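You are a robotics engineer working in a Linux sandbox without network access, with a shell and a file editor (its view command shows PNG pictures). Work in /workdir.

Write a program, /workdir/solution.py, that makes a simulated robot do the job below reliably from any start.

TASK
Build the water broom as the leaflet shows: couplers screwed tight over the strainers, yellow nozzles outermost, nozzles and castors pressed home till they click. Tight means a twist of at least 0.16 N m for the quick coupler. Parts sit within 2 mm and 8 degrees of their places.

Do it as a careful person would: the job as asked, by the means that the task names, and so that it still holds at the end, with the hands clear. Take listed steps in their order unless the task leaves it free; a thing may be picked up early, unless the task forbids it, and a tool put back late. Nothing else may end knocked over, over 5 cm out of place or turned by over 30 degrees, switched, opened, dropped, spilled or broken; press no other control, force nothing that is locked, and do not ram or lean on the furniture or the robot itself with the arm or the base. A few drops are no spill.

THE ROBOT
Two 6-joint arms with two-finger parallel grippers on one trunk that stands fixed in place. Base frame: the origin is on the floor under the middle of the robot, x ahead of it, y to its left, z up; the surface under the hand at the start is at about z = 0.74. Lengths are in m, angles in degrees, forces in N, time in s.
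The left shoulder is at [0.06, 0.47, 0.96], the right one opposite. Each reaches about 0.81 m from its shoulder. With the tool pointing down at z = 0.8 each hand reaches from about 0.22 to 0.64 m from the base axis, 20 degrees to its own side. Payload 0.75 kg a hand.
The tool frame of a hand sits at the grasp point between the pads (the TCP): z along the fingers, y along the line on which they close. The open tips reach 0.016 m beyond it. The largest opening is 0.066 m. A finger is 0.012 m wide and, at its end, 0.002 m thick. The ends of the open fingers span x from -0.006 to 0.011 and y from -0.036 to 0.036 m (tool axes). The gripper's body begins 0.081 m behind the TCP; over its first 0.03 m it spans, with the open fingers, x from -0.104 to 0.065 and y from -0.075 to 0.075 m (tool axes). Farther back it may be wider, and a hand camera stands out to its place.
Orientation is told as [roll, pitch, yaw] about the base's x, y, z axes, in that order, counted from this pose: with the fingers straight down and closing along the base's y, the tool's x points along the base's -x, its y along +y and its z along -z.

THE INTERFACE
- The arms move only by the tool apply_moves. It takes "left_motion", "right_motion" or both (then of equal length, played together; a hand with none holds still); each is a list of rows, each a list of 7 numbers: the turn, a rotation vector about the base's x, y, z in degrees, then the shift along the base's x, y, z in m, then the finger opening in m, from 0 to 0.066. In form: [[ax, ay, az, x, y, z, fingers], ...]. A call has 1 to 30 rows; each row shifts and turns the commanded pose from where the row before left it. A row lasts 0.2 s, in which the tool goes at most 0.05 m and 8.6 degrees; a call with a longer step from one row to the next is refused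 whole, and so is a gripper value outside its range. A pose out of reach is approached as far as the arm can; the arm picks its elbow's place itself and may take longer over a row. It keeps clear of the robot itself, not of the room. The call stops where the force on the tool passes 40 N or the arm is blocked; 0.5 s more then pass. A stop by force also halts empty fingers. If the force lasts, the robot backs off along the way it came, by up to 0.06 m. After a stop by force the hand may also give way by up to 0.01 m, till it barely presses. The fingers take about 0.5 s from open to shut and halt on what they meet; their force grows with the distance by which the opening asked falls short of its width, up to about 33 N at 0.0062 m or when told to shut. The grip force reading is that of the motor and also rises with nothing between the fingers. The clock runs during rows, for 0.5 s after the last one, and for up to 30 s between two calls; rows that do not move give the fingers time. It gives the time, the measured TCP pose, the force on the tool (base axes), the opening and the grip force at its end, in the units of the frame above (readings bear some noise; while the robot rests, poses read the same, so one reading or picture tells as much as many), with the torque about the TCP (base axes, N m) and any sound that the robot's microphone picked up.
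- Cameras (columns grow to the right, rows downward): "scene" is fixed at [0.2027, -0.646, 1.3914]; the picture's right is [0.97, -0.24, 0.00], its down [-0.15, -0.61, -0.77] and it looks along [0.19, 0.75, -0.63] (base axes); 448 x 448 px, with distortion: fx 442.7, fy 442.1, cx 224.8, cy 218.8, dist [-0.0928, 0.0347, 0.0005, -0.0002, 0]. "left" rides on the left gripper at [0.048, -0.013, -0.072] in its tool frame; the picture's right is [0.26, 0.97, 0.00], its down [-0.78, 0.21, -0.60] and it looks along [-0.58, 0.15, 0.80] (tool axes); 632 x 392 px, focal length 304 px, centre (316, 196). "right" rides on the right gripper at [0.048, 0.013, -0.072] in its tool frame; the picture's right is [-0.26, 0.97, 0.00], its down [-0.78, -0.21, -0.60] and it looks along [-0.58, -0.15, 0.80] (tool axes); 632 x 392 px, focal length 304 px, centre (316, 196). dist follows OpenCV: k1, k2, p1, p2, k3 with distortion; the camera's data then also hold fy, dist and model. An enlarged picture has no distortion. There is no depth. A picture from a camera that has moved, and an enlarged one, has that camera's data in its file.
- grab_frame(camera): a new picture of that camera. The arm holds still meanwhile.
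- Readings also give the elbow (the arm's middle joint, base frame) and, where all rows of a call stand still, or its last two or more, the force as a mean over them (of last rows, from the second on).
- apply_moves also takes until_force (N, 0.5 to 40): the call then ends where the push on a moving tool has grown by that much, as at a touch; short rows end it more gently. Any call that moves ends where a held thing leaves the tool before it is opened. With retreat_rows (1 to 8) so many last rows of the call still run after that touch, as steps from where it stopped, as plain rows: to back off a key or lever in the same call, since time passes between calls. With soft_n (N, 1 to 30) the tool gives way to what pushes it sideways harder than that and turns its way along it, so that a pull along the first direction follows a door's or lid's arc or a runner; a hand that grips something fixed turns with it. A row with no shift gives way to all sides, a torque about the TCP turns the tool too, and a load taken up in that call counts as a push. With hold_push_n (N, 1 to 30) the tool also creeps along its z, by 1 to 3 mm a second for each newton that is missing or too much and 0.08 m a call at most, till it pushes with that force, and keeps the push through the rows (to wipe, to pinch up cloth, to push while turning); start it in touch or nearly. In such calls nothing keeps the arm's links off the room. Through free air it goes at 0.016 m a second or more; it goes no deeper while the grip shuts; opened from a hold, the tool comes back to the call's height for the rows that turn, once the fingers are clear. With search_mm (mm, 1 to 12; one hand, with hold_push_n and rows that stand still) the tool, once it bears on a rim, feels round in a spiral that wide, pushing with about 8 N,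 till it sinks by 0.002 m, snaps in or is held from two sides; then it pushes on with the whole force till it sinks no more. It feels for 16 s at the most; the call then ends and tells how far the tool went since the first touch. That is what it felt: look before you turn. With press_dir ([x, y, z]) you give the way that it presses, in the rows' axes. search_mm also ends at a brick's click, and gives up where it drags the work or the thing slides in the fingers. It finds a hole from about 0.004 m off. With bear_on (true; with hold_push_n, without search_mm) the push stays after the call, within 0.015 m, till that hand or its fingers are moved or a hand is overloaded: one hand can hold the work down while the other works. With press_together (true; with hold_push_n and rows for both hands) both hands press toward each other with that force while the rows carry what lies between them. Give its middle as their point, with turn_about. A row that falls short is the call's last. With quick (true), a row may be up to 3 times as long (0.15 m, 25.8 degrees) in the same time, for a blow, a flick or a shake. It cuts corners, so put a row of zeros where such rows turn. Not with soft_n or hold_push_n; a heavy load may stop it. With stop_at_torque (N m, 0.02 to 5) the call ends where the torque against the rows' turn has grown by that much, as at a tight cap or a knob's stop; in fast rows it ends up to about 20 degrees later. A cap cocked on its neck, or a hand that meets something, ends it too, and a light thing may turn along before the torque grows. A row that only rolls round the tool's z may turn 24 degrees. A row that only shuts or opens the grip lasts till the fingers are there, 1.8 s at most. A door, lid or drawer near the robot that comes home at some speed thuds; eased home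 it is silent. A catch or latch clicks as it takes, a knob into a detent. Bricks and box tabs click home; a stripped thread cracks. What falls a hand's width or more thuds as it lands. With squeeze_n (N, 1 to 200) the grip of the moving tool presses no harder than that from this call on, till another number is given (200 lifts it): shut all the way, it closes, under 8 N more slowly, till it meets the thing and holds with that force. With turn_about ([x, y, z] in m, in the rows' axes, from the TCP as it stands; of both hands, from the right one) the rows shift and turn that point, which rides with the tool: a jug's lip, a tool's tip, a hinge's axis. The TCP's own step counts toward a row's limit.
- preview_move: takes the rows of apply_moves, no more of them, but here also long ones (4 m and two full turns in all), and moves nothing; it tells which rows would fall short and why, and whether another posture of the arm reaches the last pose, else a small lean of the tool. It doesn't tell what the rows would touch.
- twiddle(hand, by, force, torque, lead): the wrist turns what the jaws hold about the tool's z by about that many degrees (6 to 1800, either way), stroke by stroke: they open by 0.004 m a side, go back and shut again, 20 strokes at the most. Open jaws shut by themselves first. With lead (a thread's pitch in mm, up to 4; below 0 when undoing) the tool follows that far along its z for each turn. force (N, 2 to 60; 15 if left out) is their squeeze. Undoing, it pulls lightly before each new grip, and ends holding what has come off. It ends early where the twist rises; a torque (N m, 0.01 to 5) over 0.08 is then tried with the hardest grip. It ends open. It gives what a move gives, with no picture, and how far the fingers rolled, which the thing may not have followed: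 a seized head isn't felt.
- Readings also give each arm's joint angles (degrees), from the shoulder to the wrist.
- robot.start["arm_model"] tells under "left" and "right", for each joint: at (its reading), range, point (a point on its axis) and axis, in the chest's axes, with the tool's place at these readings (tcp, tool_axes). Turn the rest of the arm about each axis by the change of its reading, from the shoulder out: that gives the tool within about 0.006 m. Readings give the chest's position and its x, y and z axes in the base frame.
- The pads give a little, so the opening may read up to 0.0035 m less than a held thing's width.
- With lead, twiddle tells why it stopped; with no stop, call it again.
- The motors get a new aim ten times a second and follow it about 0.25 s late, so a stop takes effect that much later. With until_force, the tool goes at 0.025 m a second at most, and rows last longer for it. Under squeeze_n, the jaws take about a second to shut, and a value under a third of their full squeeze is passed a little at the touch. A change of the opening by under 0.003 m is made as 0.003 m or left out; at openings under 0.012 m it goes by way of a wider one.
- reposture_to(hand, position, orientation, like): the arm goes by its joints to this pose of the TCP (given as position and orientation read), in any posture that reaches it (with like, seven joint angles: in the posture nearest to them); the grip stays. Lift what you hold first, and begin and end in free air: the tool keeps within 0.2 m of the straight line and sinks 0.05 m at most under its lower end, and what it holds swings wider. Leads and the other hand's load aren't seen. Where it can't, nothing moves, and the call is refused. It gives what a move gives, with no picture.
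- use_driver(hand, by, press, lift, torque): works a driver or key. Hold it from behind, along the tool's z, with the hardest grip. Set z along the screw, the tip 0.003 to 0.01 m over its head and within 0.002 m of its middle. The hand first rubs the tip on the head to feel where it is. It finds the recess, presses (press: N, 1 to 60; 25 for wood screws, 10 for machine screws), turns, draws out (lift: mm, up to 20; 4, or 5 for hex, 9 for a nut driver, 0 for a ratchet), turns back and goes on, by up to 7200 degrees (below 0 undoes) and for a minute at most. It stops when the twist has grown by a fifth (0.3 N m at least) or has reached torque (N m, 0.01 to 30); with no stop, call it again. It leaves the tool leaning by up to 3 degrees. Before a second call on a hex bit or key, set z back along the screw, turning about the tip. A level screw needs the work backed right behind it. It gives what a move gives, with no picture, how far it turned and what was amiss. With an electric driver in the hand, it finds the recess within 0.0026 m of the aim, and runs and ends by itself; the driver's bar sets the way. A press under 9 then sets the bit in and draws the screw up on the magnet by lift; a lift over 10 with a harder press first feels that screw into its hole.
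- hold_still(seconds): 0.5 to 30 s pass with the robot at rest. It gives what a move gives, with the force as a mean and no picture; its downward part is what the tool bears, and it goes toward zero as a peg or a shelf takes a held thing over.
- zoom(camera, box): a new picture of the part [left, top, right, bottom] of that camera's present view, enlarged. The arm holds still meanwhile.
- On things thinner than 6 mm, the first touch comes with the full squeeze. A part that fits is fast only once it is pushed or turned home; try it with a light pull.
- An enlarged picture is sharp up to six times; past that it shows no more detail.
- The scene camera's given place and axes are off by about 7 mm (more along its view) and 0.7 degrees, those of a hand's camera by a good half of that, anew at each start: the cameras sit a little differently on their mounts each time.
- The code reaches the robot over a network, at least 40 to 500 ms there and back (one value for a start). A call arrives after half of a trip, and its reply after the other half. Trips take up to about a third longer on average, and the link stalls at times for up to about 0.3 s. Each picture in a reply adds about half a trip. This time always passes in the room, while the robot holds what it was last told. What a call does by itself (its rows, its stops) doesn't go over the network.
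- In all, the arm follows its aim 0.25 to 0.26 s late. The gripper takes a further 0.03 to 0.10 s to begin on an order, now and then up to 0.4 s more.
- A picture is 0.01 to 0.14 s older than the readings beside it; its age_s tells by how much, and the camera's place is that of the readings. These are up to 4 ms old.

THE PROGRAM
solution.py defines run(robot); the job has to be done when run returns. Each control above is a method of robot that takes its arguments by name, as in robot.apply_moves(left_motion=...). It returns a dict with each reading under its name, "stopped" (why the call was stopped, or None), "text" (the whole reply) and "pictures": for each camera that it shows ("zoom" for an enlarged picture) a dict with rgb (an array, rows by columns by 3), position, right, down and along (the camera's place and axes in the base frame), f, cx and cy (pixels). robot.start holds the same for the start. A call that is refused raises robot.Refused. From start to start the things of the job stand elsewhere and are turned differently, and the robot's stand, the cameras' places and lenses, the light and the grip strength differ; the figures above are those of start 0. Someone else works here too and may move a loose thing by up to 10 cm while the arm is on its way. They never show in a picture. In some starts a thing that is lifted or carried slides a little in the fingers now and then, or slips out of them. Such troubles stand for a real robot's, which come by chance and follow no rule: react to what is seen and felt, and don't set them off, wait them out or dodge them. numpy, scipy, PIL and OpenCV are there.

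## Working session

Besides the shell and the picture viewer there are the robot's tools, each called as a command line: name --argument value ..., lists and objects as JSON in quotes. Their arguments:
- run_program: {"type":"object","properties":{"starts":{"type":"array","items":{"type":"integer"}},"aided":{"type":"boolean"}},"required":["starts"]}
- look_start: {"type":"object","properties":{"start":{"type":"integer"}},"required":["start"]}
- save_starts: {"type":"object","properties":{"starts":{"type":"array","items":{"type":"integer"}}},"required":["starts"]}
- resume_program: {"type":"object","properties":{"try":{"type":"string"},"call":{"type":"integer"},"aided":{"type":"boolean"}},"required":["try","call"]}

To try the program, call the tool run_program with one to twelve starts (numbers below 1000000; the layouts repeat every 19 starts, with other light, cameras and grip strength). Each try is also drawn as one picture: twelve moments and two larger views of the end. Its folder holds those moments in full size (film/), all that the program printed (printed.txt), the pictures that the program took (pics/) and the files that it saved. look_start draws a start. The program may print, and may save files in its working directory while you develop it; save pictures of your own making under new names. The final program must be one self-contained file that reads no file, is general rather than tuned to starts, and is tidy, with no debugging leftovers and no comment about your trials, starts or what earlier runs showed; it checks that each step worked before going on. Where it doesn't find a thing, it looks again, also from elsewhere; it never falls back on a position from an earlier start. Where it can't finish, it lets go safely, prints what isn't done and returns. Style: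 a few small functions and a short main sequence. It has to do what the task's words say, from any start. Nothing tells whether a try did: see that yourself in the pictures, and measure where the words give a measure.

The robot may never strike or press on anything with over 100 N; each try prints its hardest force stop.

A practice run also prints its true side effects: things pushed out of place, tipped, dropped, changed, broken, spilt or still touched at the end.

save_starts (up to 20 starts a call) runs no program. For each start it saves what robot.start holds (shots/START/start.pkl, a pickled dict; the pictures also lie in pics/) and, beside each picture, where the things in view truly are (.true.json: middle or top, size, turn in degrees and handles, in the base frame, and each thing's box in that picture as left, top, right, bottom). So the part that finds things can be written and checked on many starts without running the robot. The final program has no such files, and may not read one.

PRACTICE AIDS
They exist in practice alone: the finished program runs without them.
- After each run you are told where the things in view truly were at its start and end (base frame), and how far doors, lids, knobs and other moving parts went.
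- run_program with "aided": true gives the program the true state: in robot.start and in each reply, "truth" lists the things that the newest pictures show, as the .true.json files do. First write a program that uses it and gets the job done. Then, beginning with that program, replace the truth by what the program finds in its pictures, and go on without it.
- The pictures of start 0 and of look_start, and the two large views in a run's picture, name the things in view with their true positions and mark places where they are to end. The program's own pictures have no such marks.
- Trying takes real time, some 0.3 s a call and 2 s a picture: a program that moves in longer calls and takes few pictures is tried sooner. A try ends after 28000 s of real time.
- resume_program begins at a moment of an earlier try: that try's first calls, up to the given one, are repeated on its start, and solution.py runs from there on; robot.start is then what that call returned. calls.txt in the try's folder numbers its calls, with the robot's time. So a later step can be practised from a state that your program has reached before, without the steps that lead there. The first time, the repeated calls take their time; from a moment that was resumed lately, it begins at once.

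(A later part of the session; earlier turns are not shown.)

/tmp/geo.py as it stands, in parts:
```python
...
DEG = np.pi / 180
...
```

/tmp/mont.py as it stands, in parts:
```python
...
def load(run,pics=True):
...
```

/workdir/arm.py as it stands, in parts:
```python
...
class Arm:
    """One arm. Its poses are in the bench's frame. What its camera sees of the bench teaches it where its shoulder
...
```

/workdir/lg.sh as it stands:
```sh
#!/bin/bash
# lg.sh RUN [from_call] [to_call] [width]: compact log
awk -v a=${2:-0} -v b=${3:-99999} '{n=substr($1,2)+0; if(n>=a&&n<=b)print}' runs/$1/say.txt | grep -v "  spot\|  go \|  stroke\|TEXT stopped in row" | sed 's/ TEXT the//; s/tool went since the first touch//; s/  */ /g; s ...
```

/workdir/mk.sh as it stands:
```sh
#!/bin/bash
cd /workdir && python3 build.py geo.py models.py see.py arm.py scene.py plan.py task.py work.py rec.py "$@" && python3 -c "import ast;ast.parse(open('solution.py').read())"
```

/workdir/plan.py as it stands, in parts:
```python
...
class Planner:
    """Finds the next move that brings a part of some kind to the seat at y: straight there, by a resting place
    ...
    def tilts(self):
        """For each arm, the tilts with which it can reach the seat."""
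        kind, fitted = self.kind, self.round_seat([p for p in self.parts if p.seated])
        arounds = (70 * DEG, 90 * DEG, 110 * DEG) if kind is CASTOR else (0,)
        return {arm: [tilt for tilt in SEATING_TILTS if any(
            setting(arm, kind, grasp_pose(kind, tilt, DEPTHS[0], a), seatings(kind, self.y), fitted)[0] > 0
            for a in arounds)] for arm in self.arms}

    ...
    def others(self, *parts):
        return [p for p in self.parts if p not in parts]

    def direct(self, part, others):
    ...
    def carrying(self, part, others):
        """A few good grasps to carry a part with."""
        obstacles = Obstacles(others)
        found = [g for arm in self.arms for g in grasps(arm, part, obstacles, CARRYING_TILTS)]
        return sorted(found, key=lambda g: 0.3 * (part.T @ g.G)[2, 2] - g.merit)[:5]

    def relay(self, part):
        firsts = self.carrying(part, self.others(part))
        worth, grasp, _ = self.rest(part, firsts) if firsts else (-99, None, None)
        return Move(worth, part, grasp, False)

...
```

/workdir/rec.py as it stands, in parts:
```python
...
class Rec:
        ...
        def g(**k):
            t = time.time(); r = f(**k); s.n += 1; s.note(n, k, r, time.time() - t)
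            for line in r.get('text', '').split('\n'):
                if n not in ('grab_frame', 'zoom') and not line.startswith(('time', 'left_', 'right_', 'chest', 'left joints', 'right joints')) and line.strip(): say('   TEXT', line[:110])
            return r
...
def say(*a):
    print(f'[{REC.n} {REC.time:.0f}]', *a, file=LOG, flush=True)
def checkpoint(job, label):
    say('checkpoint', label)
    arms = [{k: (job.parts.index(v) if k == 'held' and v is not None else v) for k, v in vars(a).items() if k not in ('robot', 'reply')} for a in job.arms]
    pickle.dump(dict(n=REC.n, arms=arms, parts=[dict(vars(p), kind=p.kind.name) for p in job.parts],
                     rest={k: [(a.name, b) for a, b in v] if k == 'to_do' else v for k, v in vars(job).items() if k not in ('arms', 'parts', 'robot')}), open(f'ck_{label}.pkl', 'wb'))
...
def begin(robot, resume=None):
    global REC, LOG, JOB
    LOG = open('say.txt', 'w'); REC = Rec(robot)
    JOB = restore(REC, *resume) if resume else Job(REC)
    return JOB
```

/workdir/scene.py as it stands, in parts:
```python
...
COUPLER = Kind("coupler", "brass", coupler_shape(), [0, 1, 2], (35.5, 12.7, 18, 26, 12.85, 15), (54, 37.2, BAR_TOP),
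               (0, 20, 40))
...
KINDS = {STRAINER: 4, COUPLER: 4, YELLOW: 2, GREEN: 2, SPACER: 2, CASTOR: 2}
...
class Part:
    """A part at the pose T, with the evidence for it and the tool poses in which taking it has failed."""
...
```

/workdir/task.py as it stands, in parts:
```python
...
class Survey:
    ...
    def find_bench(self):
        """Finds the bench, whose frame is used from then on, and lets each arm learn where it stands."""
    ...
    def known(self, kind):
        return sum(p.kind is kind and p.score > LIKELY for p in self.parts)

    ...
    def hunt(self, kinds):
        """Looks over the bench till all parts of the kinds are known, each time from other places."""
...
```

```bash
cd /workdir && grep -i "heard\|crack" runs/027_start*/say.txt | grep TEXT | cut -c1-100; ./lg.sh 027_start1 132 175 125; ./lg.sh 027_start1 484 513 125;  ./lg.sh 027_start1 660 800 125 | grep -v "settled\|width"
```

```text
runs/027_start1/say.txt:[509 1158]    TEXT heard: snap
runs/027_start1/say.txt:[537 1208]    TEXT heard: snap
runs/027_start1/say.txt:[581 1300]    TEXT heard: snap
runs/027_start1/say.txt:[656 1470]    TEXT heard: snap
runs/027_start1/say.txt:[714 1593]    TEXT heard: thud
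runs/027_start1/say.txt:[745 1665]    TEXT heard: snap
runs/027_start1/say.txt:[792 1750]    TEXT heard: snap
[132 240] look strainer 1.1 [0.4 -0.4 -0. -0. -0.2 -0.2] at [0.2 84.1 34.] [0. 0. 10.] bench True 0.72 765 1 [0.1 0. 0.2 -0.1
[132 240] checkpoint 4
[132 240] move coupler [-37.4 256.1 11.4] [-0.7 0.7 0.] left tilt 57 direct True merit 2.38
[135 248] look coupler 0.96 [-1. -0.3 -0.2 -0.8 -0.4 0.3] at [-25.8 243.1 10.8] [-7. 7.2 0.3] bench True 0.94 220 1 [-0.3 -0.
[136 251] settled [0.1 -0.1 -0.3 0.5 -0.1 -0.4] [1.6 -0.6 0.]
[137 253] width 24.8 want 25.7
[140 254] inhand 1.01 [-0.3 1.4 0.8 0.2 0.2 -0.9] w 24.8 bench True 0.95 229 1 [-0.3 -0.3 0.2 -0.4 0.5 -0.9]
[144 263] inhand 1.05 [-0.6 -0.1 -0.1 0.3 -0. -0.4] w 24.8 bench True 0.74 242 1 [0.2 -0.5 0.2 0.4 -1.4 -0.3]
[144 263] foot [-1.6 2.1 8.6] lean 2.7 [0.8 -0.6 -0.9]
[147 268] aligned [-0.4 -0.1 1.4 -0. 0.9 -1.3]
[149 275] left : [-0.001, 0.0013, -0.0075]
[151 275] inhand 0.98 [-0.7 -0.2 0.6 -0.6 0.5 1.] w 24.8 bench True 0.77 363 1 [0.2 0.9 0.3 0.5 0.7 0.2]
[151 275] foot [-0. 0.4 -15.3] lean 0.6 [0.2 -1.1 -0.2]
[154 278] look coupler 0.99 [0.3 0.2 0.4 -0.3 0.7 0.7] at [-0.4 -83.3 39.4] [-0.1 -0. 10.] bench True 0.66 462 12 [0.1 -0.6 0
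[154 278] MISHAP the coupler does not sit right
[154 278] move coupler [-0.5 -83.3 57.2] [-0. -0. 1.] right tilt 40 direct True merit 3.26
[158 291] look coupler 1.0 [-0.3 0.7 -0.9 0.1 -0. -2.3] at [-0.3 -83.3 37.1] [0.1 0. 10.] bench True 0.7 734 12 [-0. -0.4 0.1
[160 297] settled [-0.4 -0.1 -0.7 0.1 -1. -0.6] [-1. -2.7 0.2]
[161 299] width 24.2 want 25.7
[164 300] inhand 0.96 [-0.2 -1.4 -0.4 -0.7 0.2 -0.3] w 24.2 bench True 0.75 788 1 [-0.1 -0.1 -0.3 -0.1 0.9 1.]
[167 303] inhand 1.03 [-0.1 0.2 -0.1 -0.1 0. 0.2] w 24.2 bench True 0.75 727 1 [-0.2 -0.5 -0.3 -1. 0.5 1.9]
[167 303] foot [-0.6 4.4 31.4] lean 0.7 [-0.8 1.7 -0.1]
[169 307] aligned [0.3 0.5 2. 0.4 0.5 -0.3]
[171 316] right : [-0.0024, -0.0014, -0.0077]
[173 316] inhand 1.02 [-0.3 1.8 -0.5 0.5 -0. -0.6] w 24.2 bench True 0.79 705 1 [0. -0.5 0.2 0.8 0.7 -1.5]
[173 316] foot [0.2 0.6 -15.9] lean 0.7 [-0.6 0. 0.6]
[484 1107] checkpoint 8
[484 1107] move yellow nozzle [-71.4 -182. 9.1] [0.6 -0.8 -0.] right tilt 62 direct True merit 0.54
[488 1117] look yellow nozzle 1.06 [-0.2 -0.2 -0.6 0.1 -0.1 0.5] at [-79.7 -172.2 9.7] [6.4 -7.7 0.] bench True 0.79 430 1 [-
[492 1124] settled [-0.8 -0.6 1.2 0.9 0.8 1.7] [-3.1 -1. 0.2]
[493 1126] width 19.5 want 21.0
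[496 1127] inhand 1.08 [-0.3 -0.3 0.6 0. 0.5 -0.1] w 19.5 bench True 0.84 360 1 [0.3 -0.1 -0. 0.1 0.2 -0.1]
[499 1134] inhand 1.01 [-0.1 0.2 0.1 -0.3 0.1 0.4] w 19.5 bench True 0.8 398 1 [-0.1 -0.3 0.2 -0.3 -0.6 -0.3]
[499 1134] foot [4.3 1.5 18.9] lean 2.1 [-2.3 -2. 0.2]
[502 1139] aligned [0.5 -0.9 0.6 0.2 0. 0.1]
[504 1153] right : [-0.0026, -0.0024, -0.008]
[506 1153] inhand 1.09 [-0.3 -2.7 0.5 -0.8 0.2 0.7] w 19.5 bench True 0.71 913 2 [-0. -0.5 0.1 0.4 1.3 -0.3]
[506 1153] foot [0.5 0.6 -8.] lean 4.1 [1. 0.6 -1.2]
[507 1155] push 8 [-6.5 -6.4 10.] [0.2 -0.1 -0.4 0.4 0. 5.] None
[508 1156] push 15 [-1. 0.2 12.6] [0.2 0.1 -0.2 0.4 0.3 4.] None
[509 1158] TEXT heard: snap
[509 1158] push 21 [3.2 3.5 13.] [0.1 0.5 -0. 0.2 0.3 0.] snap
[513 1162] look yellow nozzle 1.03 [0.2 -1. 0. 0.5 0.5 0.3] at [0.5 -83.8 55.8] [-0.2 -0. 10.] bench True 0.77 1024 1 [0.1 -0
[513 1162] checkpoint 9
[513 1162] move green nozzle [-232.9 -49.5 10.7] [-0.3 -1. 0.] right tilt 62 direct True merit 2.12
[660 1474] look yellow nozzle 0.9 [-0.4 -2.9 -0. 1.2 2. 0.7] at [1.2 86.3 56.2] [-0.5 0.1 10.] bench True 0.64 869 12 [-0.5 -
[660 1474] checkpoint 12
[660 1474] move spacer [-195.9 -211. 6.9] [0. 0. 1.] right tilt 25 direct True merit 1.76
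[664 1486] look spacer 1.04 [1.1 -1.1 0. -0.8 -0.2 1.3] at [-196.8 -211.3 1.2] [-0.1 -0. 10.] bench True 0.88 421 1 [0.1 0.9 
[670 1494] inhand 0.79 [-0.4 -0.6 0.2 -1.2 0.1 0.3] w 20.5 bench True 0.93 429 1 [-0.1 -0. -0. 0.6 0.2 -0.9]
[673 1499] inhand 0.94 [-1.2 -0.4 0.5 -0.4 0.1 0.9] w 20.5 bench True 0.75 1069 1 [-0.1 0.1 -0.1 0.6 0.7 0.2]
[673 1499] foot [2. 2.4 11.1] lean 2.5 [1.7 1.8 0.1]
[674 1501] aligned [-0.4 -1.3 -2.5 0.4 0. 0.1]
[676 1514] right : [0.003, 0.0008, -0.0327]
[678 1514] inhand 0.9 [0.3 4.2 -0.1 1.2 0.1 -1.7] w 20.5 bench True 0.7 614 3 [0.7 -0.2 0.1 -0.9 -1.4 1.1]
[678 1514] foot [-0.5 -0.1 -32.3] lean 5.3 [-0.3 -0.9 3.9]
[681 1518] look spacer 1.03 [2.7 -4.9 0. -0.3 -0.5 -0.2] at [-0.8 -150.6 33.4] [-0.1 0. 10.] bench True 0.77 697 1 [-0.7 0.2 
[681 1518] checkpoint 13
[681 1518] move spacer [-253.2 211. 8.3] [-0. 0. 1.] left tilt 25 direct True merit 1.99
[685 1529] look spacer 1.1 [0.8 0.9 -0. -1.3 0.9 -0.8] at [-254.4 211.8 0.5] [-0. 0. 10.] bench True 0.86 575 1 [0.2 0. 0.2 -
[691 1538] inhand 0.79 [-0.4 -0.7 0.2 -1.4 -0.1 0.6] w 20.8 bench True 0.88 466 1 [-0.1 0.1 -0.1 -0.5 -0.3 0.3]
[694 1543] inhand 0.96 [-0.2 -0.7 0.1 -1. 0.3 1.5] w 20.8 bench True 0.7 477 2 [0.4 -0.3 -0.1 0.5 -3.2 -0.7]
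[694 1543] foot [-0.2 -3.9 6.3] lean 0.9 [-0.1 0.9 -0.4]
[696 1546] aligned [0.1 -0.4 0. -0.4 0.5 -1.4]
[698 1568] left : [-0.0014, 0.0001, -0.0004]
[701 1569] inhand 0.81 [-0.1 1.8 0. -0.5 0.2 0.3] w 20.8 bench True 0.64 505 12 [0.7 0.7 0.2 0.4 -0.2 0.7]
[701 1569] foot [2.1 -1.4 -35.] lean 2.1 [-0.7 -0.5 1.7]
[704 1574] look spacer 0.76 [-2.2 -1.5 -0. -1. 1.3 0.3] at [1.2 149.9 31.2] [-0.2 0. 10.] bench True 0.7 606 1 [-1. -0.2 0.3 
[704 1574] anew 0.95 [-2.2 0. -26.3 -3.2 2.6 2.9]
[704 1574] checkpoint 14
[704 1574] move castor [-135.1 14. 19.] [-0.1 -0.9 -0.4] left tilt 110 direct False merit 1.85
[707 1580] look castor 1.01 [0.5 0.4 0.2 0.1 0.4 2.5] at [-130.4 44.8 34.8] [-1.4 -9. -4.] bench True 0.92 669 1 [0.3 0.5 0.3
[713 1589] inhand 1.06 [0.2 0. -0.4 -1. -0.3 -0.2] w 20.5 bench True 0.96 374 1 [-0. -0.2 0. -0.3 0.3 -0.]
[713 1589] put down castor [-235. -66.5 12.] [-0. -1. 0.] 2.67
[714 1593] TEXT heard: thud
[714 1593] MISHAP the castor slipped out of the fingers
[719 1601] move castor [-199.7 -63.8 20.] [-0.8 -0.6 -0.4] right tilt 62 direct True merit 1.96
[724 1617] look castor 1.06 [-0.2 -0.4 0. 0. 0.2 0.4] at [-174.5 -45.1 32.4] [-7.5 -5.5 -3.6] bench True 0.79 335 1 [-0. 0.2 
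[730 1625] inhand 1.11 [-0.4 0.1 -0.5 -1. 0. -1.1] w 21.1 bench True 0.94 487 1 [0.2 0.3 0.2 0.8 -0.4 -0.7]
[734 1634] inhand 1.12 [-0.1 -0.1 0.2 -0.2 0.2 0.3] w 21.1 bench True 0.82 414 1 [-0.1 -0.6 0.3 0.7 -0.9 -0.7]
[734 1634] foot [-0.6 -1.2 18.7] lean 2.2 [-0.6 -0.2 0.]
[736 1638] aligned [0. -0.5 -0.9 0.5 -0.8 -0.8]
[738 1658] right : [-0.001, -0.0016, -0.0005]
[741 1659] inhand 1.15 [0.2 -0.1 -0.4 0. -0.3 -0.1] w 21.1 bench True 0.78 512 1 [-0.2 0.9 -0.2 -0.2 0.7 0.7]
[741 1659] foot [0.8 -0.5 -17.4] lean 0.4 [-0.4 0.3 1.9]
[742 1661] push 8 [-0.4 0.5 9.1] [-0.3 0.3 0.4 -0.7 0.2 2.1] None
[743 1662] push 15 [0. -0.3 14.6] [0. 0.7 0.3 -0.6 0.2 1.7] None
[744 1664] push 21 [1.6 1.5 16.7] [0.5 0.9 0.2 -0.7 0.2 1.6] None
[745 1665] TEXT heard: snap
[745 1665] push 27 [3.2 2.3 21.3] [0.7 1.2 -0. -0.5 0. 1.1] snap
[749 1669] look castor 1.18 [-0.1 -0.8 1.2 0.6 0. 0.2] at [0.6 -150. 46.7] [-0.1 0. 10.] bench True 0.8 1002 1 [0.3 -0.3 0.1 
[749 1669] checkpoint 15
[749 1669] move castor [-124.5 106.3 27.9] [0.9 -0.4 -0.] left tilt 90 direct False merit 2.42
[753 1681] look castor 1.05 [-0.2 0. 0.5 0.2 -0.4 0.5] at [-154.5 120.4 29.8] [9. -4.2 -0.4] bench True 0.72 792 1 [0.3 0.4 0
[759 1689] inhand 0.85 [-0.1 0.3 0.2 -0. -0.1 -0.5] w 21.1 bench True 0.68 551 12 [-0.3 0. 0.5 -0.4 0.6 -0.1]
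[759 1689] put down castor [-251.7 -129. 12.] [0.5 0.9 0.] 2.67
[762 1698] inhand 1.1 [0.2 -0. 0.1 -0.1 0. -0.] w 21.1 bench True 0.9 167 1 [-0. 0.6 -0. -0. 0.5 0.5]
[765 1703] down [-0.1 -0.1 -0.2 0.8 -0.3 2.3] [-1.1 1.5 -0.8]
[766 1706] move castor [-234.1 -100.3 14.3] [0.5 0.9 -0.] left tilt 46 direct True merit 3.21
[769 1711] look castor 1.09 [-1.1 0.8 0.1 0.9 -0. -2.5] at [-250.1 -129.3 11.8] [5. 8.6 -0.2] bench True 0.7 126 2 [0.4 -0.2 
[777 1721] inhand 1.06 [-1.1 0.6 0.1 -0. 0.1 -0.1] w 21.4 bench False 0.79 71 1 [0. -0.4 0.2 0.2 0.3 -0.5]
[780 1728] inhand 1.11 [-0.2 -0.1 -0.8 -0.3 -0. 0.2] w 21.1 bench True 0.64 387 12 [0.1 -0.2 -0.2 1.4 -0.2 -1.3]
[780 1728] foot [2.4 -4.5 21.1] lean 1.9 [-0.2 0. -1.2]
[784 1735] aligned [0. -1.2 -0.2 -0.2 -1.4 -0.1]
[786 1742] left : [0.0011, 0.0, -0.017]
[788 1742] inhand 1.08 [0.1 0.8 -0.4 0.5 -0.2 -0.5] w 21.1 bench False 0.6 491 12 [-0. 0.2 0.4 2.6 0.2 -0.5]
[788 1742] foot [1.2 0.4 -18.7] lean 0.9 [-0.1 0. 0.2]
[789 1746] push 8 [1.1 0.4 7.4] [-0.2 0.6 -0.1 -0.3 0.2 0.5] None
[790 1747] push 15 [5.8 -0.9 10.4] [-0.7 0.8 0.2 -0.4 0.7 0.4] None
[791 1748] push 21 [5.6 -0.5 12.9] [-0.7 1. 0.5 -1. 1. 0.3] None
[792 1750] TEXT heard: snap
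[792 1750] push 27 [9. -2.1 16.] [-0.8 1. 0.2 -1.1 1.1 -0.4] snap
[796 1754] look castor 1.17 [0. -0.7 0.4 0.9 0.1 -0.] at [0.9 150.1 46.5] [-0.1 -0. 10.] bench True 0.73 991 1 [0.2 -0.7 0.6 
[797 1759] END 0 1758.9 cpu 141.008851997
```

```bash
cd /workdir && export OMP_NUM_THREADS=1 OPENBLAS_NUM_THREADS=1; python3 -c "
import json,glob
j=json.load(open(glob.glob('shots/0/pics/*scene.true.json')[0])); print(j.keys()); print([ (k,str(v)[:600]) for k,v in j.items() if k!='things']); print([t for t in j['things'] if 'castor' in t['name']][:1])"
cat > ck.py <<'EOF'
from work import *
import pickle,time,sys
np.set_printoptions(linewidth=200,suppress=True,precision=1)
KN={k.name:k for k in KINDS}
def loadck(run,k):
    S=pickle.load(open(f'runs/{run}/ck_{k}.pkl','rb')); parts=[];arms=[]
    for d in S['parts']:
        p=Part(KN[d['kind']],d['T']); vars(p).update({k:v for k,v in d.items() if k!='kind'}); parts.append(p)
    for d in S['arms']:
        a=Arm.__new__(Arm); vars(a).update(d); a.held=None; arms.append(a)
    return arms,parts,[(KN[a],b) for a,b in S['rest']['to_do']]
EOF
cat > t13.py <<'EOF'
from ck import *
arms,parts,todo=loadck('027_start6',7)
P=Planner(arms,parts,*todo[0]); print({a.hand:np.array(t)/DEG for a,t in P.tilts.items()})
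print([ (p.kind.name,p.centre*1e3,p.T[:3,2],p.score) for p in parts if p.kind is COUPLER and not p.seated])
p=[p for p in parts if p.kind is COUPLER and not p.seated][0]
print(P.direct(p,P.others(p))[0], [(g.merit,g.arm.hand,g.tilt/DEG) for g in P.carrying(p,P.others(p))], P.relay(p)[0])
EOF
python3 t13.py
```

```text
dict_keys(['time_s', 'things'])
[('time_s', '0.0')]
[{'name': 'swivel castor', 'centre': [0.28, 0.007, 0.752], 'size': [0.038, 0.025, 0.067], 'yaw': -150.0, 'tilt': 92, 'foot_top_z': [0.738, 0.766], 'box': [170, 245, 200, 269]}]
{'left': array([25., 33., 40., 46., 52., 57., 62.]), 'right': array([], dtype=float64)}
[('coupler', array([-136.7,  -11.4,   12.4]), array([-0.7, -0.7,  0. ]), np.float64(1.0433000326156616))]
-5.827268056766274 [(np.float64(-4.728377795298689), 'left', np.float64(-110.0)), (np.float64(-4.948775010226459), 'left', np.float64(90.0)), (np.float64(-4.952083929858089), 'left', np.float64(-90.0)), (np.float64(-4.9847303354100525), 'left', np.float64(110.0)), (np.float64(-5.098182216208738), 'right', np.float64(55.0))] -4.728377795298689
```

```bash
cd /workdir && cat > e9.py <<'EOF'
def run(robot):
    job = begin(robot)
    job.to_do = []
    job.find_bench()
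    for _ in range(3):
        job.hunt(KINDS)
        say('known', [job.known(k) for k in KINDS])
    checkpoint(job, 0)
EOF
./mk.sh e9.py
```

```text
(no output)
```

run_program --starts '[0,2,3,5,7,8,9,10,11,13,14,15]' --aided true

```text
start 0: the program ran to its end; ended at 80 s after 50 calls; force stops 0; side effects: none; picture: runs/028_start0/film.png
truly, at the start (base frame, m): jet strainer middle [0.485, 0.117, 0.75], turned 96.0 degrees; jet strainer middle [0.374, 0.276, 0.75], turned 76.0 degrees; jet strainer middle [0.279, -0.112, 0.75], turned -61.0 degrees; jet strainer middle [0.445, -0.008, 0.747], turned -171.0 degrees; height spacer middle [0.41, 0.031, 0.764], turned -53.0 degrees; height spacer middle [0.449, -0.122, 0.764], turned -177.0 degrees; quick coupler middle [0.509, 0.215, 0.753], turned 146.0 degrees; quick coupler middle [0.309, 0.05, 0.753], turned 97.0 degrees; quick coupler middle [0.339, -0.082, 0.753], turned -76.0 degrees; quick coupler middle [0.384, 0.133, 0.77], turned 93.0 degrees; yellow nozzle middle [0.471, -0.004, 0.75], turned 24.0 degrees; green nozzle middle [0.271, -0.044, 0.75], turned 176.0 degrees; green nozzle middle [0.345, -0.248, 0.75], turned -136.0 degrees; yellow nozzle middle [0.408, -0.264, 0.75], turned -82.0 degrees; swivel castor middle [0.28, 0.007, 0.752], turned -150.0 degrees; swivel castor middle [0.522, -0.236, 0.752], turned -103.0 degrees
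truly, at the end (base frame, m): jet strainer middle [0.485, 0.117, 0.75], turned 96.0 degrees; jet strainer middle [0.374, 0.276, 0.75], turned 76.0 degrees; jet strainer middle [0.279, -0.112, 0.75], turned -61.0 degrees; jet strainer middle [0.445, -0.008, 0.747], turned -171.0 degrees; height spacer middle [0.41, 0.031, 0.764], turned -53.0 degrees; height spacer middle [0.449, -0.122, 0.764], turned -177.0 degrees; quick coupler middle [0.509, 0.215, 0.753], turned 146.0 degrees; quick coupler middle [0.309, 0.05, 0.753], turned 97.0 degrees; quick coupler middle [0.339, -0.082, 0.753], turned -76.0 degrees; quick coupler middle [0.384, 0.133, 0.77], turned 93.0 degrees; yellow nozzle middle [0.471, -0.004, 0.75], turned 24.0 degrees; green nozzle middle [0.271, -0.044, 0.75], turned 176.0 degrees; green nozzle middle [0.345, -0.248, 0.75], turned -136.0 degrees; yellow nozzle middle [0.408, -0.264, 0.75], turned -82.0 degrees; swivel castor middle [0.28, 0.007, 0.752], turned -150.0 degrees; swivel castor middle [0.522, -0.236, 0.752], turned -103.0 degrees

start 2: the program ran to its end; ended at 86 s after 44 calls; force stops 0; side effects: none; picture: runs/028_start2/film.png
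truly, at the start (base frame, m): jet strainer middle [0.514, 0.372, 0.75], turned -178.0 degrees; jet strainer middle [0.435, 0.044, 0.75], turned 174.0 degrees; jet strainer middle [0.584, -0.176, 0.75], turned 48.0 degrees; jet strainer middle [0.424, -0.216, 0.75], turned -23.0 degrees; height spacer middle [0.357, -0.012, 0.747], turned 15.0 degrees; height spacer middle [0.499, 0.06, 0.747], turned -144.0 degrees; quick coupler middle [0.339, -0.164, 0.753], turned -39.0 degrees; quick coupler middle [0.46, 0.321, 0.753], turned 25.0 degrees; quick coupler middle [0.431, 0.167, 0.77], turned -24.0 degrees; quick coupler middle [0.429, -0.039, 0.77], turned -116.0 degrees; yellow nozzle middle [0.3, 0.116, 0.75], turned -82.0 degrees; green nozzle middle [0.511, 0.314, 0.75], turned -8.0 degrees; green nozzle middle [0.494, 0.008, 0.75], turned 21.0 degrees; yellow nozzle middle [0.346, 0.185, 0.75], turned 150.0 degrees; swivel castor middle [0.343, -0.066, 0.759], turned 85.0 degrees; swivel castor middle [0.356, 0.045, 0.752], turned -27.0 degrees
truly, at the end (base frame, m): jet strainer middle [0.514, 0.372, 0.75], turned -178.0 degrees; jet strainer middle [0.435, 0.044, 0.75], turned 174.0 degrees; jet strainer middle [0.584, -0.176, 0.75], turned 48.0 degrees; jet strainer middle [0.424, -0.216, 0.75], turned -23.0 degrees; height spacer middle [0.357, -0.012, 0.747], turned 15.0 degrees; height spacer middle [0.499, 0.06, 0.747], turned -144.0 degrees; quick coupler middle [0.339, -0.164, 0.753], turned -39.0 degrees; quick coupler middle [0.46, 0.321, 0.753], turned 25.0 degrees; quick coupler middle [0.431, 0.167, 0.77], turned -24.0 degrees; quick coupler middle [0.429, -0.039, 0.77], turned -116.0 degrees; green nozzle middle [0.511, 0.314, 0.75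], turned -8.0 degrees; green nozzle middle [0.494, 0.008, 0.75], turned 21.0 degrees; swivel castor middle [0.343, -0.066, 0.759], turned 85.0 degrees; swivel castor middle [0.356, 0.045, 0.752], turned -27.0 degrees; spray bar middle [0.572, 0.045, 0.777], turned -90.0 degrees; scrap dish middle [0.385, 0.43, 0.752], turned -90.0 degrees

start 3: the program ran to its end; ended at 69 s after 37 calls; force stops 0; side effects: none; picture: runs/028_start3/film.png
truly, at the start (base frame, m): jet strainer middle [0.314, -0.2, 0.75], turned -70.0 degrees; jet strainer middle [0.492, 0.089, 0.75], turned -176.0 degrees; jet strainer middle [0.482, 0.274, 0.75], turned 74.0 degrees; jet strainer middle [0.27, 0.041, 0.75], turned 10.0 degrees; height spacer middle [0.484, 0.177, 0.747], turned -72.0 degrees; height spacer middle [0.481, -0.064, 0.747], turned 85.0 degrees; quick coupler middle [0.383, 0.234, 0.753], turned 150.0 degrees; quick coupler middle [0.304, -0.141, 0.753], turned 119.0 degrees; quick coupler middle [0.492, -0.125, 0.753], turned -24.0 degrees; quick coupler middle [0.331, -0.076, 0.753], turned 56.0 degrees; yellow nozzle middle [0.272, -0.023, 0.75], turned -178.0 degrees; green nozzle middle [0.327, 0.228, 0.75], turned 163.0 degrees; green nozzle middle [0.526, -0.229, 0.75], turned -152.0 degrees; yellow nozzle middle [0.474, -0.007, 0.75], turned -101.0 degrees; swivel castor middle [0.422, -0.004, 0.752], turned 82.0 degrees; swivel castor middle [0.403, -0.092, 0.769], turned -90.0 degrees
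truly, at the end (base frame, m): jet strainer middle [0.314, -0.2, 0.75], turned -70.0 degrees; jet strainer middle [0.492, 0.089, 0.75], turned -176.0 degrees; jet strainer middle [0.482, 0.274, 0.75], turned 74.0 degrees; jet strainer middle [0.27, 0.041, 0.75], turned 10.0 degrees; height spacer middle [0.484, 0.177, 0.747], turned -72.0 degrees; height spacer middle [0.481, -0.064, 0.747], turned 85.0 degrees; quick coupler middle [0.383, 0.234, 0.753], turned 150.0 degrees; quick coupler middle [0.304, -0.141, 0.753], turned 119.0 degrees; quick coupler middle [0.492, -0.125, 0.753], turned -24.0 degrees; quick coupler middle [0.331, -0.076, 0.753], turned 56.0 degrees; yellow nozzle middle [0.272, -0.023, 0.75], turned -178.0 degrees; green nozzle middle [0.327, 0.228, 0.75], turned 163.0 degrees; green nozzle middle [0.526, -0.229, 0.75], turned -152.0 degrees; yellow nozzle middle [0.474, -0.007, 0.75], turned -101.0 degrees; swivel castor middle [0.422, -0.004, 0.752], turned 82.0 degrees; swivel castor middle [0.403, -0.092, 0.769], turned -90.0 degrees

start 5: the program ran to its end; ended at 61 s after 35 calls; force stops 0; side effects: none; picture: runs/028_start5/film.png
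truly, at the start (base frame, m): jet strainer middle [0.474, 0.006, 0.75], turned 1.0 degrees; jet strainer middle [0.47, 0.072, 0.75], turned 62.0 degrees; jet strainer middle [0.492, 0.288, 0.75], turned 36.0 degrees; jet strainer middle [0.547, -0.091, 0.75], turned 5.0 degrees; height spacer middle [0.42, 0.332, 0.764], turned -19.0 degrees; height spacer middle [0.406, 0.241, 0.764], turned -9.0 degrees; quick coupler middle [0.341, 0.269, 0.753], turned -43.0 degrees; quick coupler middle [0.469, 0.424, 0.753], turned -95.0 degrees; quick coupler middle [0.394, -0.023, 0.77], turned 136.0 degrees; quick coupler middle [0.43, 0.136, 0.753], turned -149.0 degrees; yellow nozzle middle [0.283, 0.333, 0.75], turned 126.0 degrees; green nozzle middle [0.491, 0.225, 0.75], turned 28.0 degrees; green nozzle middle [0.307, -0.023, 0.75], turned -143.0 degrees; yellow nozzle middle [0.301, 0.083, 0.75], turned -108.0 degrees; swivel castor middle [0.502, 0.352, 0.752], turned -86.0 degrees; swivel castor middle [0.302, 0.032, 0.752], turned 24.0 degrees
truly, at the end (base frame, m): jet strainer middle [0.474, 0.006, 0.75], turned 1.0 degrees; jet strainer middle [0.47, 0.072, 0.75], turned 62.0 degrees; jet strainer middle [0.492, 0.288, 0.75], turned 36.0 degrees; jet strainer middle [0.547, -0.091, 0.75], turned 5.0 degrees; height spacer middle [0.42, 0.332, 0.764], turned -19.0 degrees; height spacer middle [0.406, 0.241, 0.764], turned -9.0 degrees; quick coupler middle [0.341, 0.269, 0.753], turned -43.0 degrees; quick coupler middle [0.469, 0.424, 0.753], turned -95.0 degrees; quick coupler middle [0.394, -0.023, 0.77], turned 136.0 degrees; quick coupler middle [0.43, 0.136, 0.753], turned -149.0 degrees; yellow nozzle middle [0.283, 0.333, 0.75], turned 126.0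 degrees; green nozzle middle [0.491, 0.225, 0.75], turned 28.0 degrees; green nozzle middle [0.307, -0.023, 0.75], turned -143.0 degrees; yellow nozzle middle [0.301, 0.083, 0.75], turned -108.0 degrees; swivel castor middle [0.502, 0.352, 0.752], turned -86.0 degrees; swivel castor middle [0.302, 0.032, 0.752], turned 24.0 degrees

start 7: the program ran to its end; ended at 63 s after 34 calls; force stops 0; side effects: none; picture: runs/028_start7/film.png
truly, at the start (base frame, m): jet strainer middle [0.304, 0.095, 0.75], turned -178.0 degrees; jet strainer middle [0.338, 0.099, 0.75], turned 37.0 degrees; jet strainer middle [0.306, -0.247, 0.75], turned -165.0 degrees; jet strainer middle [0.507, -0.197, 0.75], turned 63.0 degrees; height spacer middle [0.492, 0.092, 0.747], turned -13.0 degrees; height spacer middle [0.303, -0.054, 0.747], turned -166.0 degrees; quick coupler middle [0.483, 0.199, 0.753], turned -83.0 degrees; quick coupler middle [0.479, -0.098, 0.753], turned 180.0 degrees; quick coupler middle [0.396, 0.182, 0.769], turned -50.0 degrees; quick coupler middle [0.333, -0.089, 0.753], turned 180.0 degrees; yellow nozzle middle [0.48, 0.053, 0.75], turned 132.0 degrees; green nozzle middle [0.278, 0.032, 0.75], turned 38.0 degrees; green nozzle middle [0.283, -0.165, 0.75], turned -144.0 degrees; yellow nozzle middle [0.542, -0.251, 0.75], turned 141.0 degrees; swivel castor middle [0.453, 0.25, 0.752], turned -121.0 degrees; swivel castor middle [0.395, -0.182, 0.769], turned 112.0 degrees
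truly, at the end (base frame, m): jet strainer middle [0.304, 0.095, 0.75], turned -178.0 degrees; jet strainer middle [0.338, 0.099, 0.75], turned 37.0 degrees; jet strainer middle [0.306, -0.247, 0.75], turned -165.0 degrees; jet strainer middle [0.507, -0.197, 0.75], turned 63.0 degrees; height spacer middle [0.492, 0.092, 0.747], turned -13.0 degrees; height spacer middle [0.303, -0.054, 0.747], turned -166.0 degrees; quick coupler middle [0.483, 0.199, 0.753], turned -83.0 degrees; quick coupler middle [0.479, -0.098, 0.753], turned 180.0 degrees; quick coupler middle [0.396, 0.182, 0.769], turned -50.0 degrees; quick coupler middle [0.333, -0.089, 0.753], turned 180.0 degrees; yellow nozzle middle [0.48, 0.053, 0.75], turned 132.0 degrees; green nozzle middle [0.278, 0.032, 0.75], turned 38.0 degrees; green nozzle middle [0.283, -0.165, 0.75], turned -144.0 degrees; yellow nozzle middle [0.542, -0.251, 0.75], turned 141.0 degrees; swivel castor middle [0.453, 0.25, 0.752], turned -121.0 degrees; swivel castor middle [0.395, -0.182, 0.769], turned 112.0 degrees

start 8: the program ran to its end; ended at 72 s after 36 calls; force stops 0; side effects: none; picture: runs/028_start8/film.png
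truly, at the start (base frame, m): jet strainer middle [0.329, 0.091, 0.75], turned -51.0 degrees; jet strainer middle [0.586, 0.382, 0.75], turned 49.0 degrees; jet strainer middle [0.484, 0.146, 0.75], turned 102.0 degrees; jet strainer middle [0.536, 0.366, 0.75], turned 145.0 degrees; height spacer middle [0.436, 0.429, 0.747], turned 43.0 degrees; height spacer middle [0.306, 0.244, 0.747], turned 16.0 degrees; quick coupler middle [0.482, 0.278, 0.753], turned 9.0 degrees; quick coupler middle [0.294, 0.026, 0.753], turned -178.0 degrees; quick coupler middle [0.319, 0.172, 0.753], turned -149.0 degrees; quick coupler middle [0.349, -0.061, 0.753], turned -101.0 degrees; yellow nozzle middle [0.481, -0.006, 0.75], turned -28.0 degrees; green nozzle middle [0.477, 0.341, 0.75], turned 55.0 degrees; green nozzle middle [0.356, 0.034, 0.75], turned -54.0 degrees; yellow nozzle middle [0.286, -0.036, 0.75], turned 31.0 degrees; swivel castor middle [0.414, 0.124, 0.763], turned 160.0 degrees; swivel castor middle [0.384, 0.188, 0.769], turned 131.0 degrees
truly, at the end (base frame, m): jet strainer middle [0.329, 0.091, 0.75], turned -51.0 degrees; jet strainer middle [0.586, 0.382, 0.75], turned 49.0 degrees; jet strainer middle [0.484, 0.146, 0.75], turned 102.0 degrees; jet strainer middle [0.536, 0.366, 0.75], turned 145.0 degrees; height spacer middle [0.436, 0.429, 0.747], turned 43.0 degrees; height spacer middle [0.306, 0.244, 0.747], turned 16.0 degrees; quick coupler middle [0.482, 0.278, 0.753], turned 9.0 degrees; quick coupler middle [0.294, 0.026, 0.753], turned -178.0 degrees; quick coupler middle [0.319, 0.172, 0.753], turned -149.0 degrees; quick coupler middle [0.349, -0.061, 0.753], turned -101.0 degrees; yellow nozzle middle [0.481, -0.006, 0.75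], turned -28.0 degrees; green nozzle middle [0.477, 0.341, 0.75], turned 55.0 degrees; green nozzle middle [0.356, 0.034, 0.75], turned -54.0 degrees; yellow nozzle middle [0.286, -0.036, 0.75], turned 31.0 degrees; swivel castor middle [0.414, 0.124, 0.763], turned 160.0 degrees; swivel castor middle [0.384, 0.188, 0.769], turned 131.0 degrees

start 9: the program ran to its end; ended at 55 s after 33 calls; force stops 0; side effects: none; picture: runs/028_start9/film.png
truly, at the start (base frame, m): jet strainer middle [0.357, 0.029, 0.75], turned 144.0 degrees; jet strainer middle [0.368, -0.157, 0.75], turned 15.0 degrees; jet strainer middle [0.31, -0.082, 0.75], turned 103.0 degrees; jet strainer middle [0.357, -0.037, 0.75], turned -22.0 degrees; height spacer middle [0.366, 0.359, 0.747], turned 13.0 degrees; height spacer middle [0.412, -0.075, 0.764], turned -58.0 degrees; quick coupler middle [0.362, -0.11, 0.769], turned -178.0 degrees; quick coupler middle [0.503, 0.361, 0.753], turned -155.0 degrees; quick coupler middle [0.505, -0.162, 0.753], turned -25.0 degrees; quick coupler middle [0.413, 0.097, 0.753], turned -80.0 degrees; yellow nozzle middle [0.283, 0.1, 0.75], turned 138.0 degrees; green nozzle middle [0.498, 0.13, 0.75], turned -107.0 degrees; green nozzle middle [0.326, 0.178, 0.75], turned 117.0 degrees; yellow nozzle middle [0.478, -0.039, 0.75], turned 109.0 degrees; swivel castor middle [0.436, 0.2, 0.769], turned 163.0 degrees; swivel castor middle [0.496, 0.037, 0.755], turned -47.0 degrees
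truly, at the end (base frame, m): jet strainer middle [0.357, 0.029, 0.75], turned 144.0 degrees; jet strainer middle [0.368, -0.157, 0.75], turned 15.0 degrees; jet strainer middle [0.31, -0.082, 0.75], turned 103.0 degrees; jet strainer middle [0.357, -0.037, 0.75], turned -22.0 degrees; height spacer middle [0.366, 0.359, 0.747], turned 13.0 degrees; height spacer middle [0.412, -0.075, 0.764], turned -58.0 degrees; quick coupler middle [0.362, -0.11, 0.769], turned -178.0 degrees; quick coupler middle [0.503, 0.361, 0.753], turned -155.0 degrees; quick coupler middle [0.505, -0.162, 0.753], turned -25.0 degrees; quick coupler middle [0.413, 0.097, 0.753], turned -80.0 degrees; yellow nozzle middle [0.283, 0.1, 0.75], turned 138.0 degrees; green nozzle middle [0.498, 0.13, 0.75], turned -107.0 degrees; green nozzle middle [0.326, 0.178, 0.75], turned 117.0 degrees; yellow nozzle middle [0.478, -0.039, 0.75], turned 109.0 degrees; swivel castor middle [0.436, 0.2, 0.769], turned 163.0 degrees; swivel castor middle [0.496, 0.037, 0.755], turned -47.0 degrees

start 10: the program ran to its end; ended at 154 s after 75 calls; force stops 0; side effects: none; picture: runs/028_start10/film.png
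truly, at the start (base frame, m): jet strainer middle [0.263, -0.198, 0.75], turned 96.0 degrees; jet strainer middle [0.439, 0.295, 0.75], turned 89.0 degrees; jet strainer middle [0.37, 0.317, 0.75], turned 11.0 degrees; jet strainer middle [0.48, -0.037, 0.75], turned 176.0 degrees; height spacer middle [0.496, -0.106, 0.747], turned 45.0 degrees; height spacer middle [0.332, -0.11, 0.747], turned -114.0 degrees; quick coupler middle [0.494, 0.077, 0.753], turned -18.0 degrees; quick coupler middle [0.347, -0.173, 0.753], turned -157.0 degrees; quick coupler middle [0.345, 0.007, 0.753], turned -96.0 degrees; quick coupler middle [0.3, 0.113, 0.753], turned -30.0 degrees; yellow nozzle middle [0.3, 0.278, 0.75], turned 71.0 degrees; green nozzle middle [0.495, 0.032, 0.75], turned 124.0 degrees; green nozzle middle [0.494, 0.229, 0.75], turned -101.0 degrees; yellow nozzle middle [0.393, 0.057, 0.75], turned -52.0 degrees; swivel castor middle [0.313, 0.209, 0.752], turned 174.0 degrees; swivel castor middle [0.469, -0.188, 0.757], turned -158.0 degrees
truly, at the end (base frame, m): jet strainer middle [0.263, -0.198, 0.75], turned 96.0 degrees; jet strainer middle [0.439, 0.295, 0.75], turned 89.0 degrees; jet strainer middle [0.37, 0.317, 0.75], turned 11.0 degrees; jet strainer middle [0.48, -0.037, 0.75], turned 176.0 degrees; height spacer middle [0.496, -0.106, 0.747], turned 45.0 degrees; height spacer middle [0.332, -0.11, 0.747], turned -114.0 degrees; quick coupler middle [0.494, 0.077, 0.753], turned -18.0 degrees; quick coupler middle [0.347, -0.173, 0.753], turned -157.0 degrees; quick coupler middle [0.345, 0.007, 0.753], turned -96.0 degrees; quick coupler middle [0.3, 0.113, 0.753], turned -30.0 degrees; yellow nozzle middle [0.3, 0.278, 0.75],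 turned 71.0 degrees; green nozzle middle [0.495, 0.032, 0.75], turned 124.0 degrees; green nozzle middle [0.494, 0.229, 0.75], turned -101.0 degrees; yellow nozzle middle [0.393, 0.057, 0.75], turned -52.0 degrees; swivel castor middle [0.313, 0.209, 0.752], turned 174.0 degrees; swivel castor middle [0.469, -0.188, 0.757], turned -158.0 degrees

start 11: the program ran to its end; ended at 70 s after 33 calls; force stops 0; side effects: none; picture: runs/028_start11/film.png
truly, at the start (base frame, m): jet strainer middle [0.487, 0.0, 0.75], turned 32.0 degrees; jet strainer middle [0.328, 0.064, 0.75], turned 149.0 degrees; jet strainer middle [0.341, 0.209, 0.747], turned 87.0 degrees; jet strainer middle [0.547, -0.271, 0.75], turned 35.0 degrees; height spacer middle [0.343, -0.098, 0.747], turned 81.0 degrees; height spacer middle [0.437, 0.034, 0.764], turned -173.0 degrees; quick coupler middle [0.327, -0.193, 0.753], turned 165.0 degrees; quick coupler middle [0.492, -0.185, 0.753], turned -101.0 degrees; quick coupler middle [0.425, -0.015, 0.753], turned -25.0 degrees; quick coupler middle [0.397, 0.164, 0.77], turned 167.0 degrees; yellow nozzle middle [0.494, -0.114, 0.75], turned 154.0 degrees; green nozzle middle [0.299, -0.045, 0.75], turned 134.0 degrees; green nozzle middle [0.357, 0.012, 0.75], turned -7.0 degrees; yellow nozzle middle [0.472, -0.061, 0.75], turned -105.0 degrees; swivel castor middle [0.486, 0.127, 0.752], turned 166.0 degrees; swivel castor middle [0.384, -0.261, 0.752], turned -17.0 degrees
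truly, at the end (base frame, m): jet strainer middle [0.487, 0.0, 0.75], turned 32.0 degrees; jet strainer middle [0.328, 0.064, 0.75], turned 149.0 degrees; jet strainer middle [0.341, 0.209, 0.747], turned 87.0 degrees; jet strainer middle [0.547, -0.271, 0.75], turned 35.0 degrees; height spacer middle [0.343, -0.098, 0.747], turned 81.0 degrees; height spacer middle [0.437, 0.034, 0.764], turned -173.0 degrees; quick coupler middle [0.327, -0.193, 0.753], turned 165.0 degrees; quick coupler middle [0.492, -0.185, 0.753], turned -101.0 degrees; quick coupler middle [0.425, -0.015, 0.753], turned -25.0 degrees; quick coupler middle [0.397, 0.164, 0.77], turned 167.0 degrees; yellow nozzle middle [0.494, -0.114, 0.75], turned 154.0 degrees; green nozzle middle [0.299, -0.045, 0.75], turned 134.0 degrees; green nozzle middle [0.357, 0.012, 0.75], turned -7.0 degrees; yellow nozzle middle [0.472, -0.061, 0.75], turned -105.0 degrees; swivel castor middle [0.486, 0.127, 0.752], turned 166.0 degrees; swivel castor middle [0.384, -0.261, 0.752], turned -17.0 degrees

start 13: the program ran to its end; ended at 66 s after 35 calls; force stops 0; side effects: none; picture: runs/028_start13/film.png
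truly, at the start (base frame, m): jet strainer middle [0.322, 0.104, 0.75], turned 0.0 degrees; jet strainer middle [0.284, 0.111, 0.75], turned -64.0 degrees; jet strainer middle [0.41, -0.008, 0.75], turned -25.0 degrees; jet strainer middle [0.31, -0.148, 0.75], turned 71.0 degrees; height spacer middle [0.398, -0.08, 0.764], turned -3.0 degrees; height spacer middle [0.359, 0.005, 0.747], turned 118.0 degrees; quick coupler middle [0.445, 0.247, 0.753], turned 132.0 degrees; quick coupler middle [0.495, 0.12, 0.753], turned -58.0 degrees; quick coupler middle [0.383, -0.263, 0.753], turned 100.0 degrees; quick coupler middle [0.495, -0.145, 0.753], turned 86.0 degrees; yellow nozzle middle [0.278, 0.214, 0.75], turned 52.0 degrees; green nozzle middle [0.313, 0.036, 0.75], turned 51.0 degrees; green nozzle middle [0.316, -0.024, 0.75], turned -107.0 degrees; yellow nozzle middle [0.274, -0.085, 0.75], turned 17.0 degrees; swivel castor middle [0.451, 0.009, 0.752], turned 72.0 degrees; swivel castor middle [0.491, -0.255, 0.752], turned -173.0 degrees
truly, at the end (base frame, m): jet strainer middle [0.322, 0.104, 0.75], turned 0.0 degrees; jet strainer middle [0.284, 0.111, 0.75], turned -64.0 degrees; jet strainer middle [0.41, -0.008, 0.75], turned -25.0 degrees; jet strainer middle [0.31, -0.148, 0.75], turned 71.0 degrees; height spacer middle [0.398, -0.08, 0.764], turned -3.0 degrees; height spacer middle [0.359, 0.005, 0.747], turned 118.0 degrees; quick coupler middle [0.445, 0.247, 0.753], turned 132.0 degrees; quick coupler middle [0.495, 0.12, 0.753], turned -58.0 degrees; quick coupler middle [0.383, -0.263, 0.753], turned 100.0 degrees; quick coupler middle [0.495, -0.145, 0.753], turned 86.0 degrees; yellow nozzle middle [0.278, 0.214, 0.75],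 turned 52.0 degrees; green nozzle middle [0.313, 0.036, 0.75], turned 51.0 degrees; green nozzle middle [0.316, -0.024, 0.75], turned -107.0 degrees; yellow nozzle middle [0.274, -0.085, 0.75], turned 17.0 degrees; swivel castor middle [0.451, 0.009, 0.752], turned 72.0 degrees; swivel castor middle [0.491, -0.255, 0.752], turned -173.0 degrees

start 14: the program ran to its end; ended at 58 s after 35 calls; force stops 0; side effects: none; picture: runs/028_start14/film.png
truly, at the start (base frame, m): jet strainer middle [0.455, 0.251, 0.75], turned 132.0 degrees; jet strainer middle [0.331, 0.089, 0.75], turned 81.0 degrees; jet strainer middle [0.471, -0.181, 0.75], turned 155.0 degrees; jet strainer middle [0.358, 0.216, 0.75], turned -162.0 degrees; height spacer middle [0.333, 0.03, 0.747], turned -117.0 degrees; height spacer middle [0.403, 0.15, 0.764], turned 35.0 degrees; quick coupler middle [0.322, -0.224, 0.753], turned 73.0 degrees; quick coupler middle [0.313, 0.202, 0.753], turned 59.0 degrees; quick coupler middle [0.344, -0.165, 0.758], turned -175.0 degrees; quick coupler middle [0.519, -0.223, 0.753], turned 78.0 degrees; yellow nozzle middle [0.303, -0.138, 0.75], turned -173.0 degrees; green nozzle middle [0.546, 0.276, 0.75], turned -89.0 degrees; green nozzle middle [0.492, -0.048, 0.75], turned 43.0 degrees; yellow nozzle middle [0.291, 0.131, 0.75], turned -17.0 degrees; swivel castor middle [0.359, 0.267, 0.752], turned 67.0 degrees; swivel castor middle [0.322, -0.042, 0.752], turned 145.0 degrees
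truly, at the end (base frame, m): jet strainer middle [0.455, 0.251, 0.75], turned 132.0 degrees; jet strainer middle [0.331, 0.089, 0.75], turned 81.0 degrees; jet strainer middle [0.471, -0.181, 0.75], turned 155.0 degrees; jet strainer middle [0.358, 0.216, 0.75], turned -162.0 degrees; height spacer middle [0.333, 0.03, 0.747], turned -117.0 degrees; height spacer middle [0.403, 0.15, 0.764], turned 35.0 degrees; quick coupler middle [0.322, -0.224, 0.753], turned 73.0 degrees; quick coupler middle [0.313, 0.202, 0.753], turned 59.0 degrees; quick coupler middle [0.344, -0.165, 0.758], turned -175.0 degrees; quick coupler middle [0.519, -0.223, 0.753], turned 78.0 degrees; yellow nozzle middle [0.303, -0.138, 0.75], turned -173.0 degrees; green nozzle middle [0.546, 0.276, 0.75], turned -89.0 degrees; green nozzle middle [0.492, -0.048, 0.75], turned 43.0 degrees; yellow nozzle middle [0.291, 0.131, 0.75], turned -17.0 degrees; swivel castor middle [0.359, 0.267, 0.752], turned 67.0 degrees; swivel castor middle [0.322, -0.042, 0.752], turned 145.0 degrees

start 15: the program ran to its end; ended at 82 s after 44 calls; force stops 0; side effects: none; picture: runs/028_start15/film.png
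truly, at the start (base frame, m): jet strainer middle [0.359, -0.025, 0.75], turned 50.0 degrees; jet strainer middle [0.321, -0.095, 0.75], turned -86.0 degrees; jet strainer middle [0.353, 0.024, 0.75], turned 104.0 degrees; jet strainer middle [0.46, -0.332, 0.75], turned 178.0 degrees; height spacer middle [0.544, -0.228, 0.747], turned -59.0 degrees; height spacer middle [0.382, -0.3, 0.747], turned -139.0 degrees; quick coupler middle [0.395, 0.107, 0.753], turned -130.0 degrees; quick coupler middle [0.423, 0.184, 0.753], turned 98.0 degrees; quick coupler middle [0.368, -0.087, 0.753], turned 88.0 degrees; quick coupler middle [0.457, -0.054, 0.753], turned -117.0 degrees; yellow nozzle middle [0.472, 0.214, 0.75], turned -62.0 degrees; green nozzle middle [0.544, 0.075, 0.75], turned 22.0 degrees; green nozzle middle [0.323, -0.184, 0.75], turned -65.0 degrees; yellow nozzle middle [0.379, -0.154, 0.75], turned 48.0 degrees; swivel castor middle [0.469, 0.094, 0.769], turned 42.0 degrees; swivel castor middle [0.454, -0.183, 0.769], turned 34.0 degrees
truly, at the end (base frame, m): jet strainer middle [0.359, -0.025, 0.75], turned 50.0 degrees; jet strainer middle [0.321, -0.095, 0.75], turned -86.0 degrees; jet strainer middle [0.353, 0.024, 0.75], turned 104.0 degrees; jet strainer middle [0.46, -0.332, 0.75], turned 178.0 degrees; height spacer middle [0.544, -0.228, 0.747], turned -59.0 degrees; height spacer middle [0.382, -0.3, 0.747], turned -139.0 degrees; quick coupler middle [0.395, 0.107, 0.753], turned -130.0 degrees; quick coupler middle [0.423, 0.184, 0.753], turned 98.0 degrees; quick coupler middle [0.368, -0.087, 0.753], turned 88.0 degrees; quick coupler middle [0.457, -0.054, 0.753], turned -117.0 degrees; yellow nozzle middle [0.472,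 0.214, 0.75], turned -62.0 degrees; green nozzle middle [0.544, 0.075, 0.75], turned 22.0 degrees; green nozzle middle [0.323, -0.184, 0.75], turned -65.0 degrees; yellow nozzle middle [0.379, -0.154, 0.75], turned 48.0 degrees; swivel castor middle [0.469, 0.094, 0.769], turned 42.0 degrees; swivel castor middle [0.454, -0.183, 0.769], turned 34.0 degrees
```

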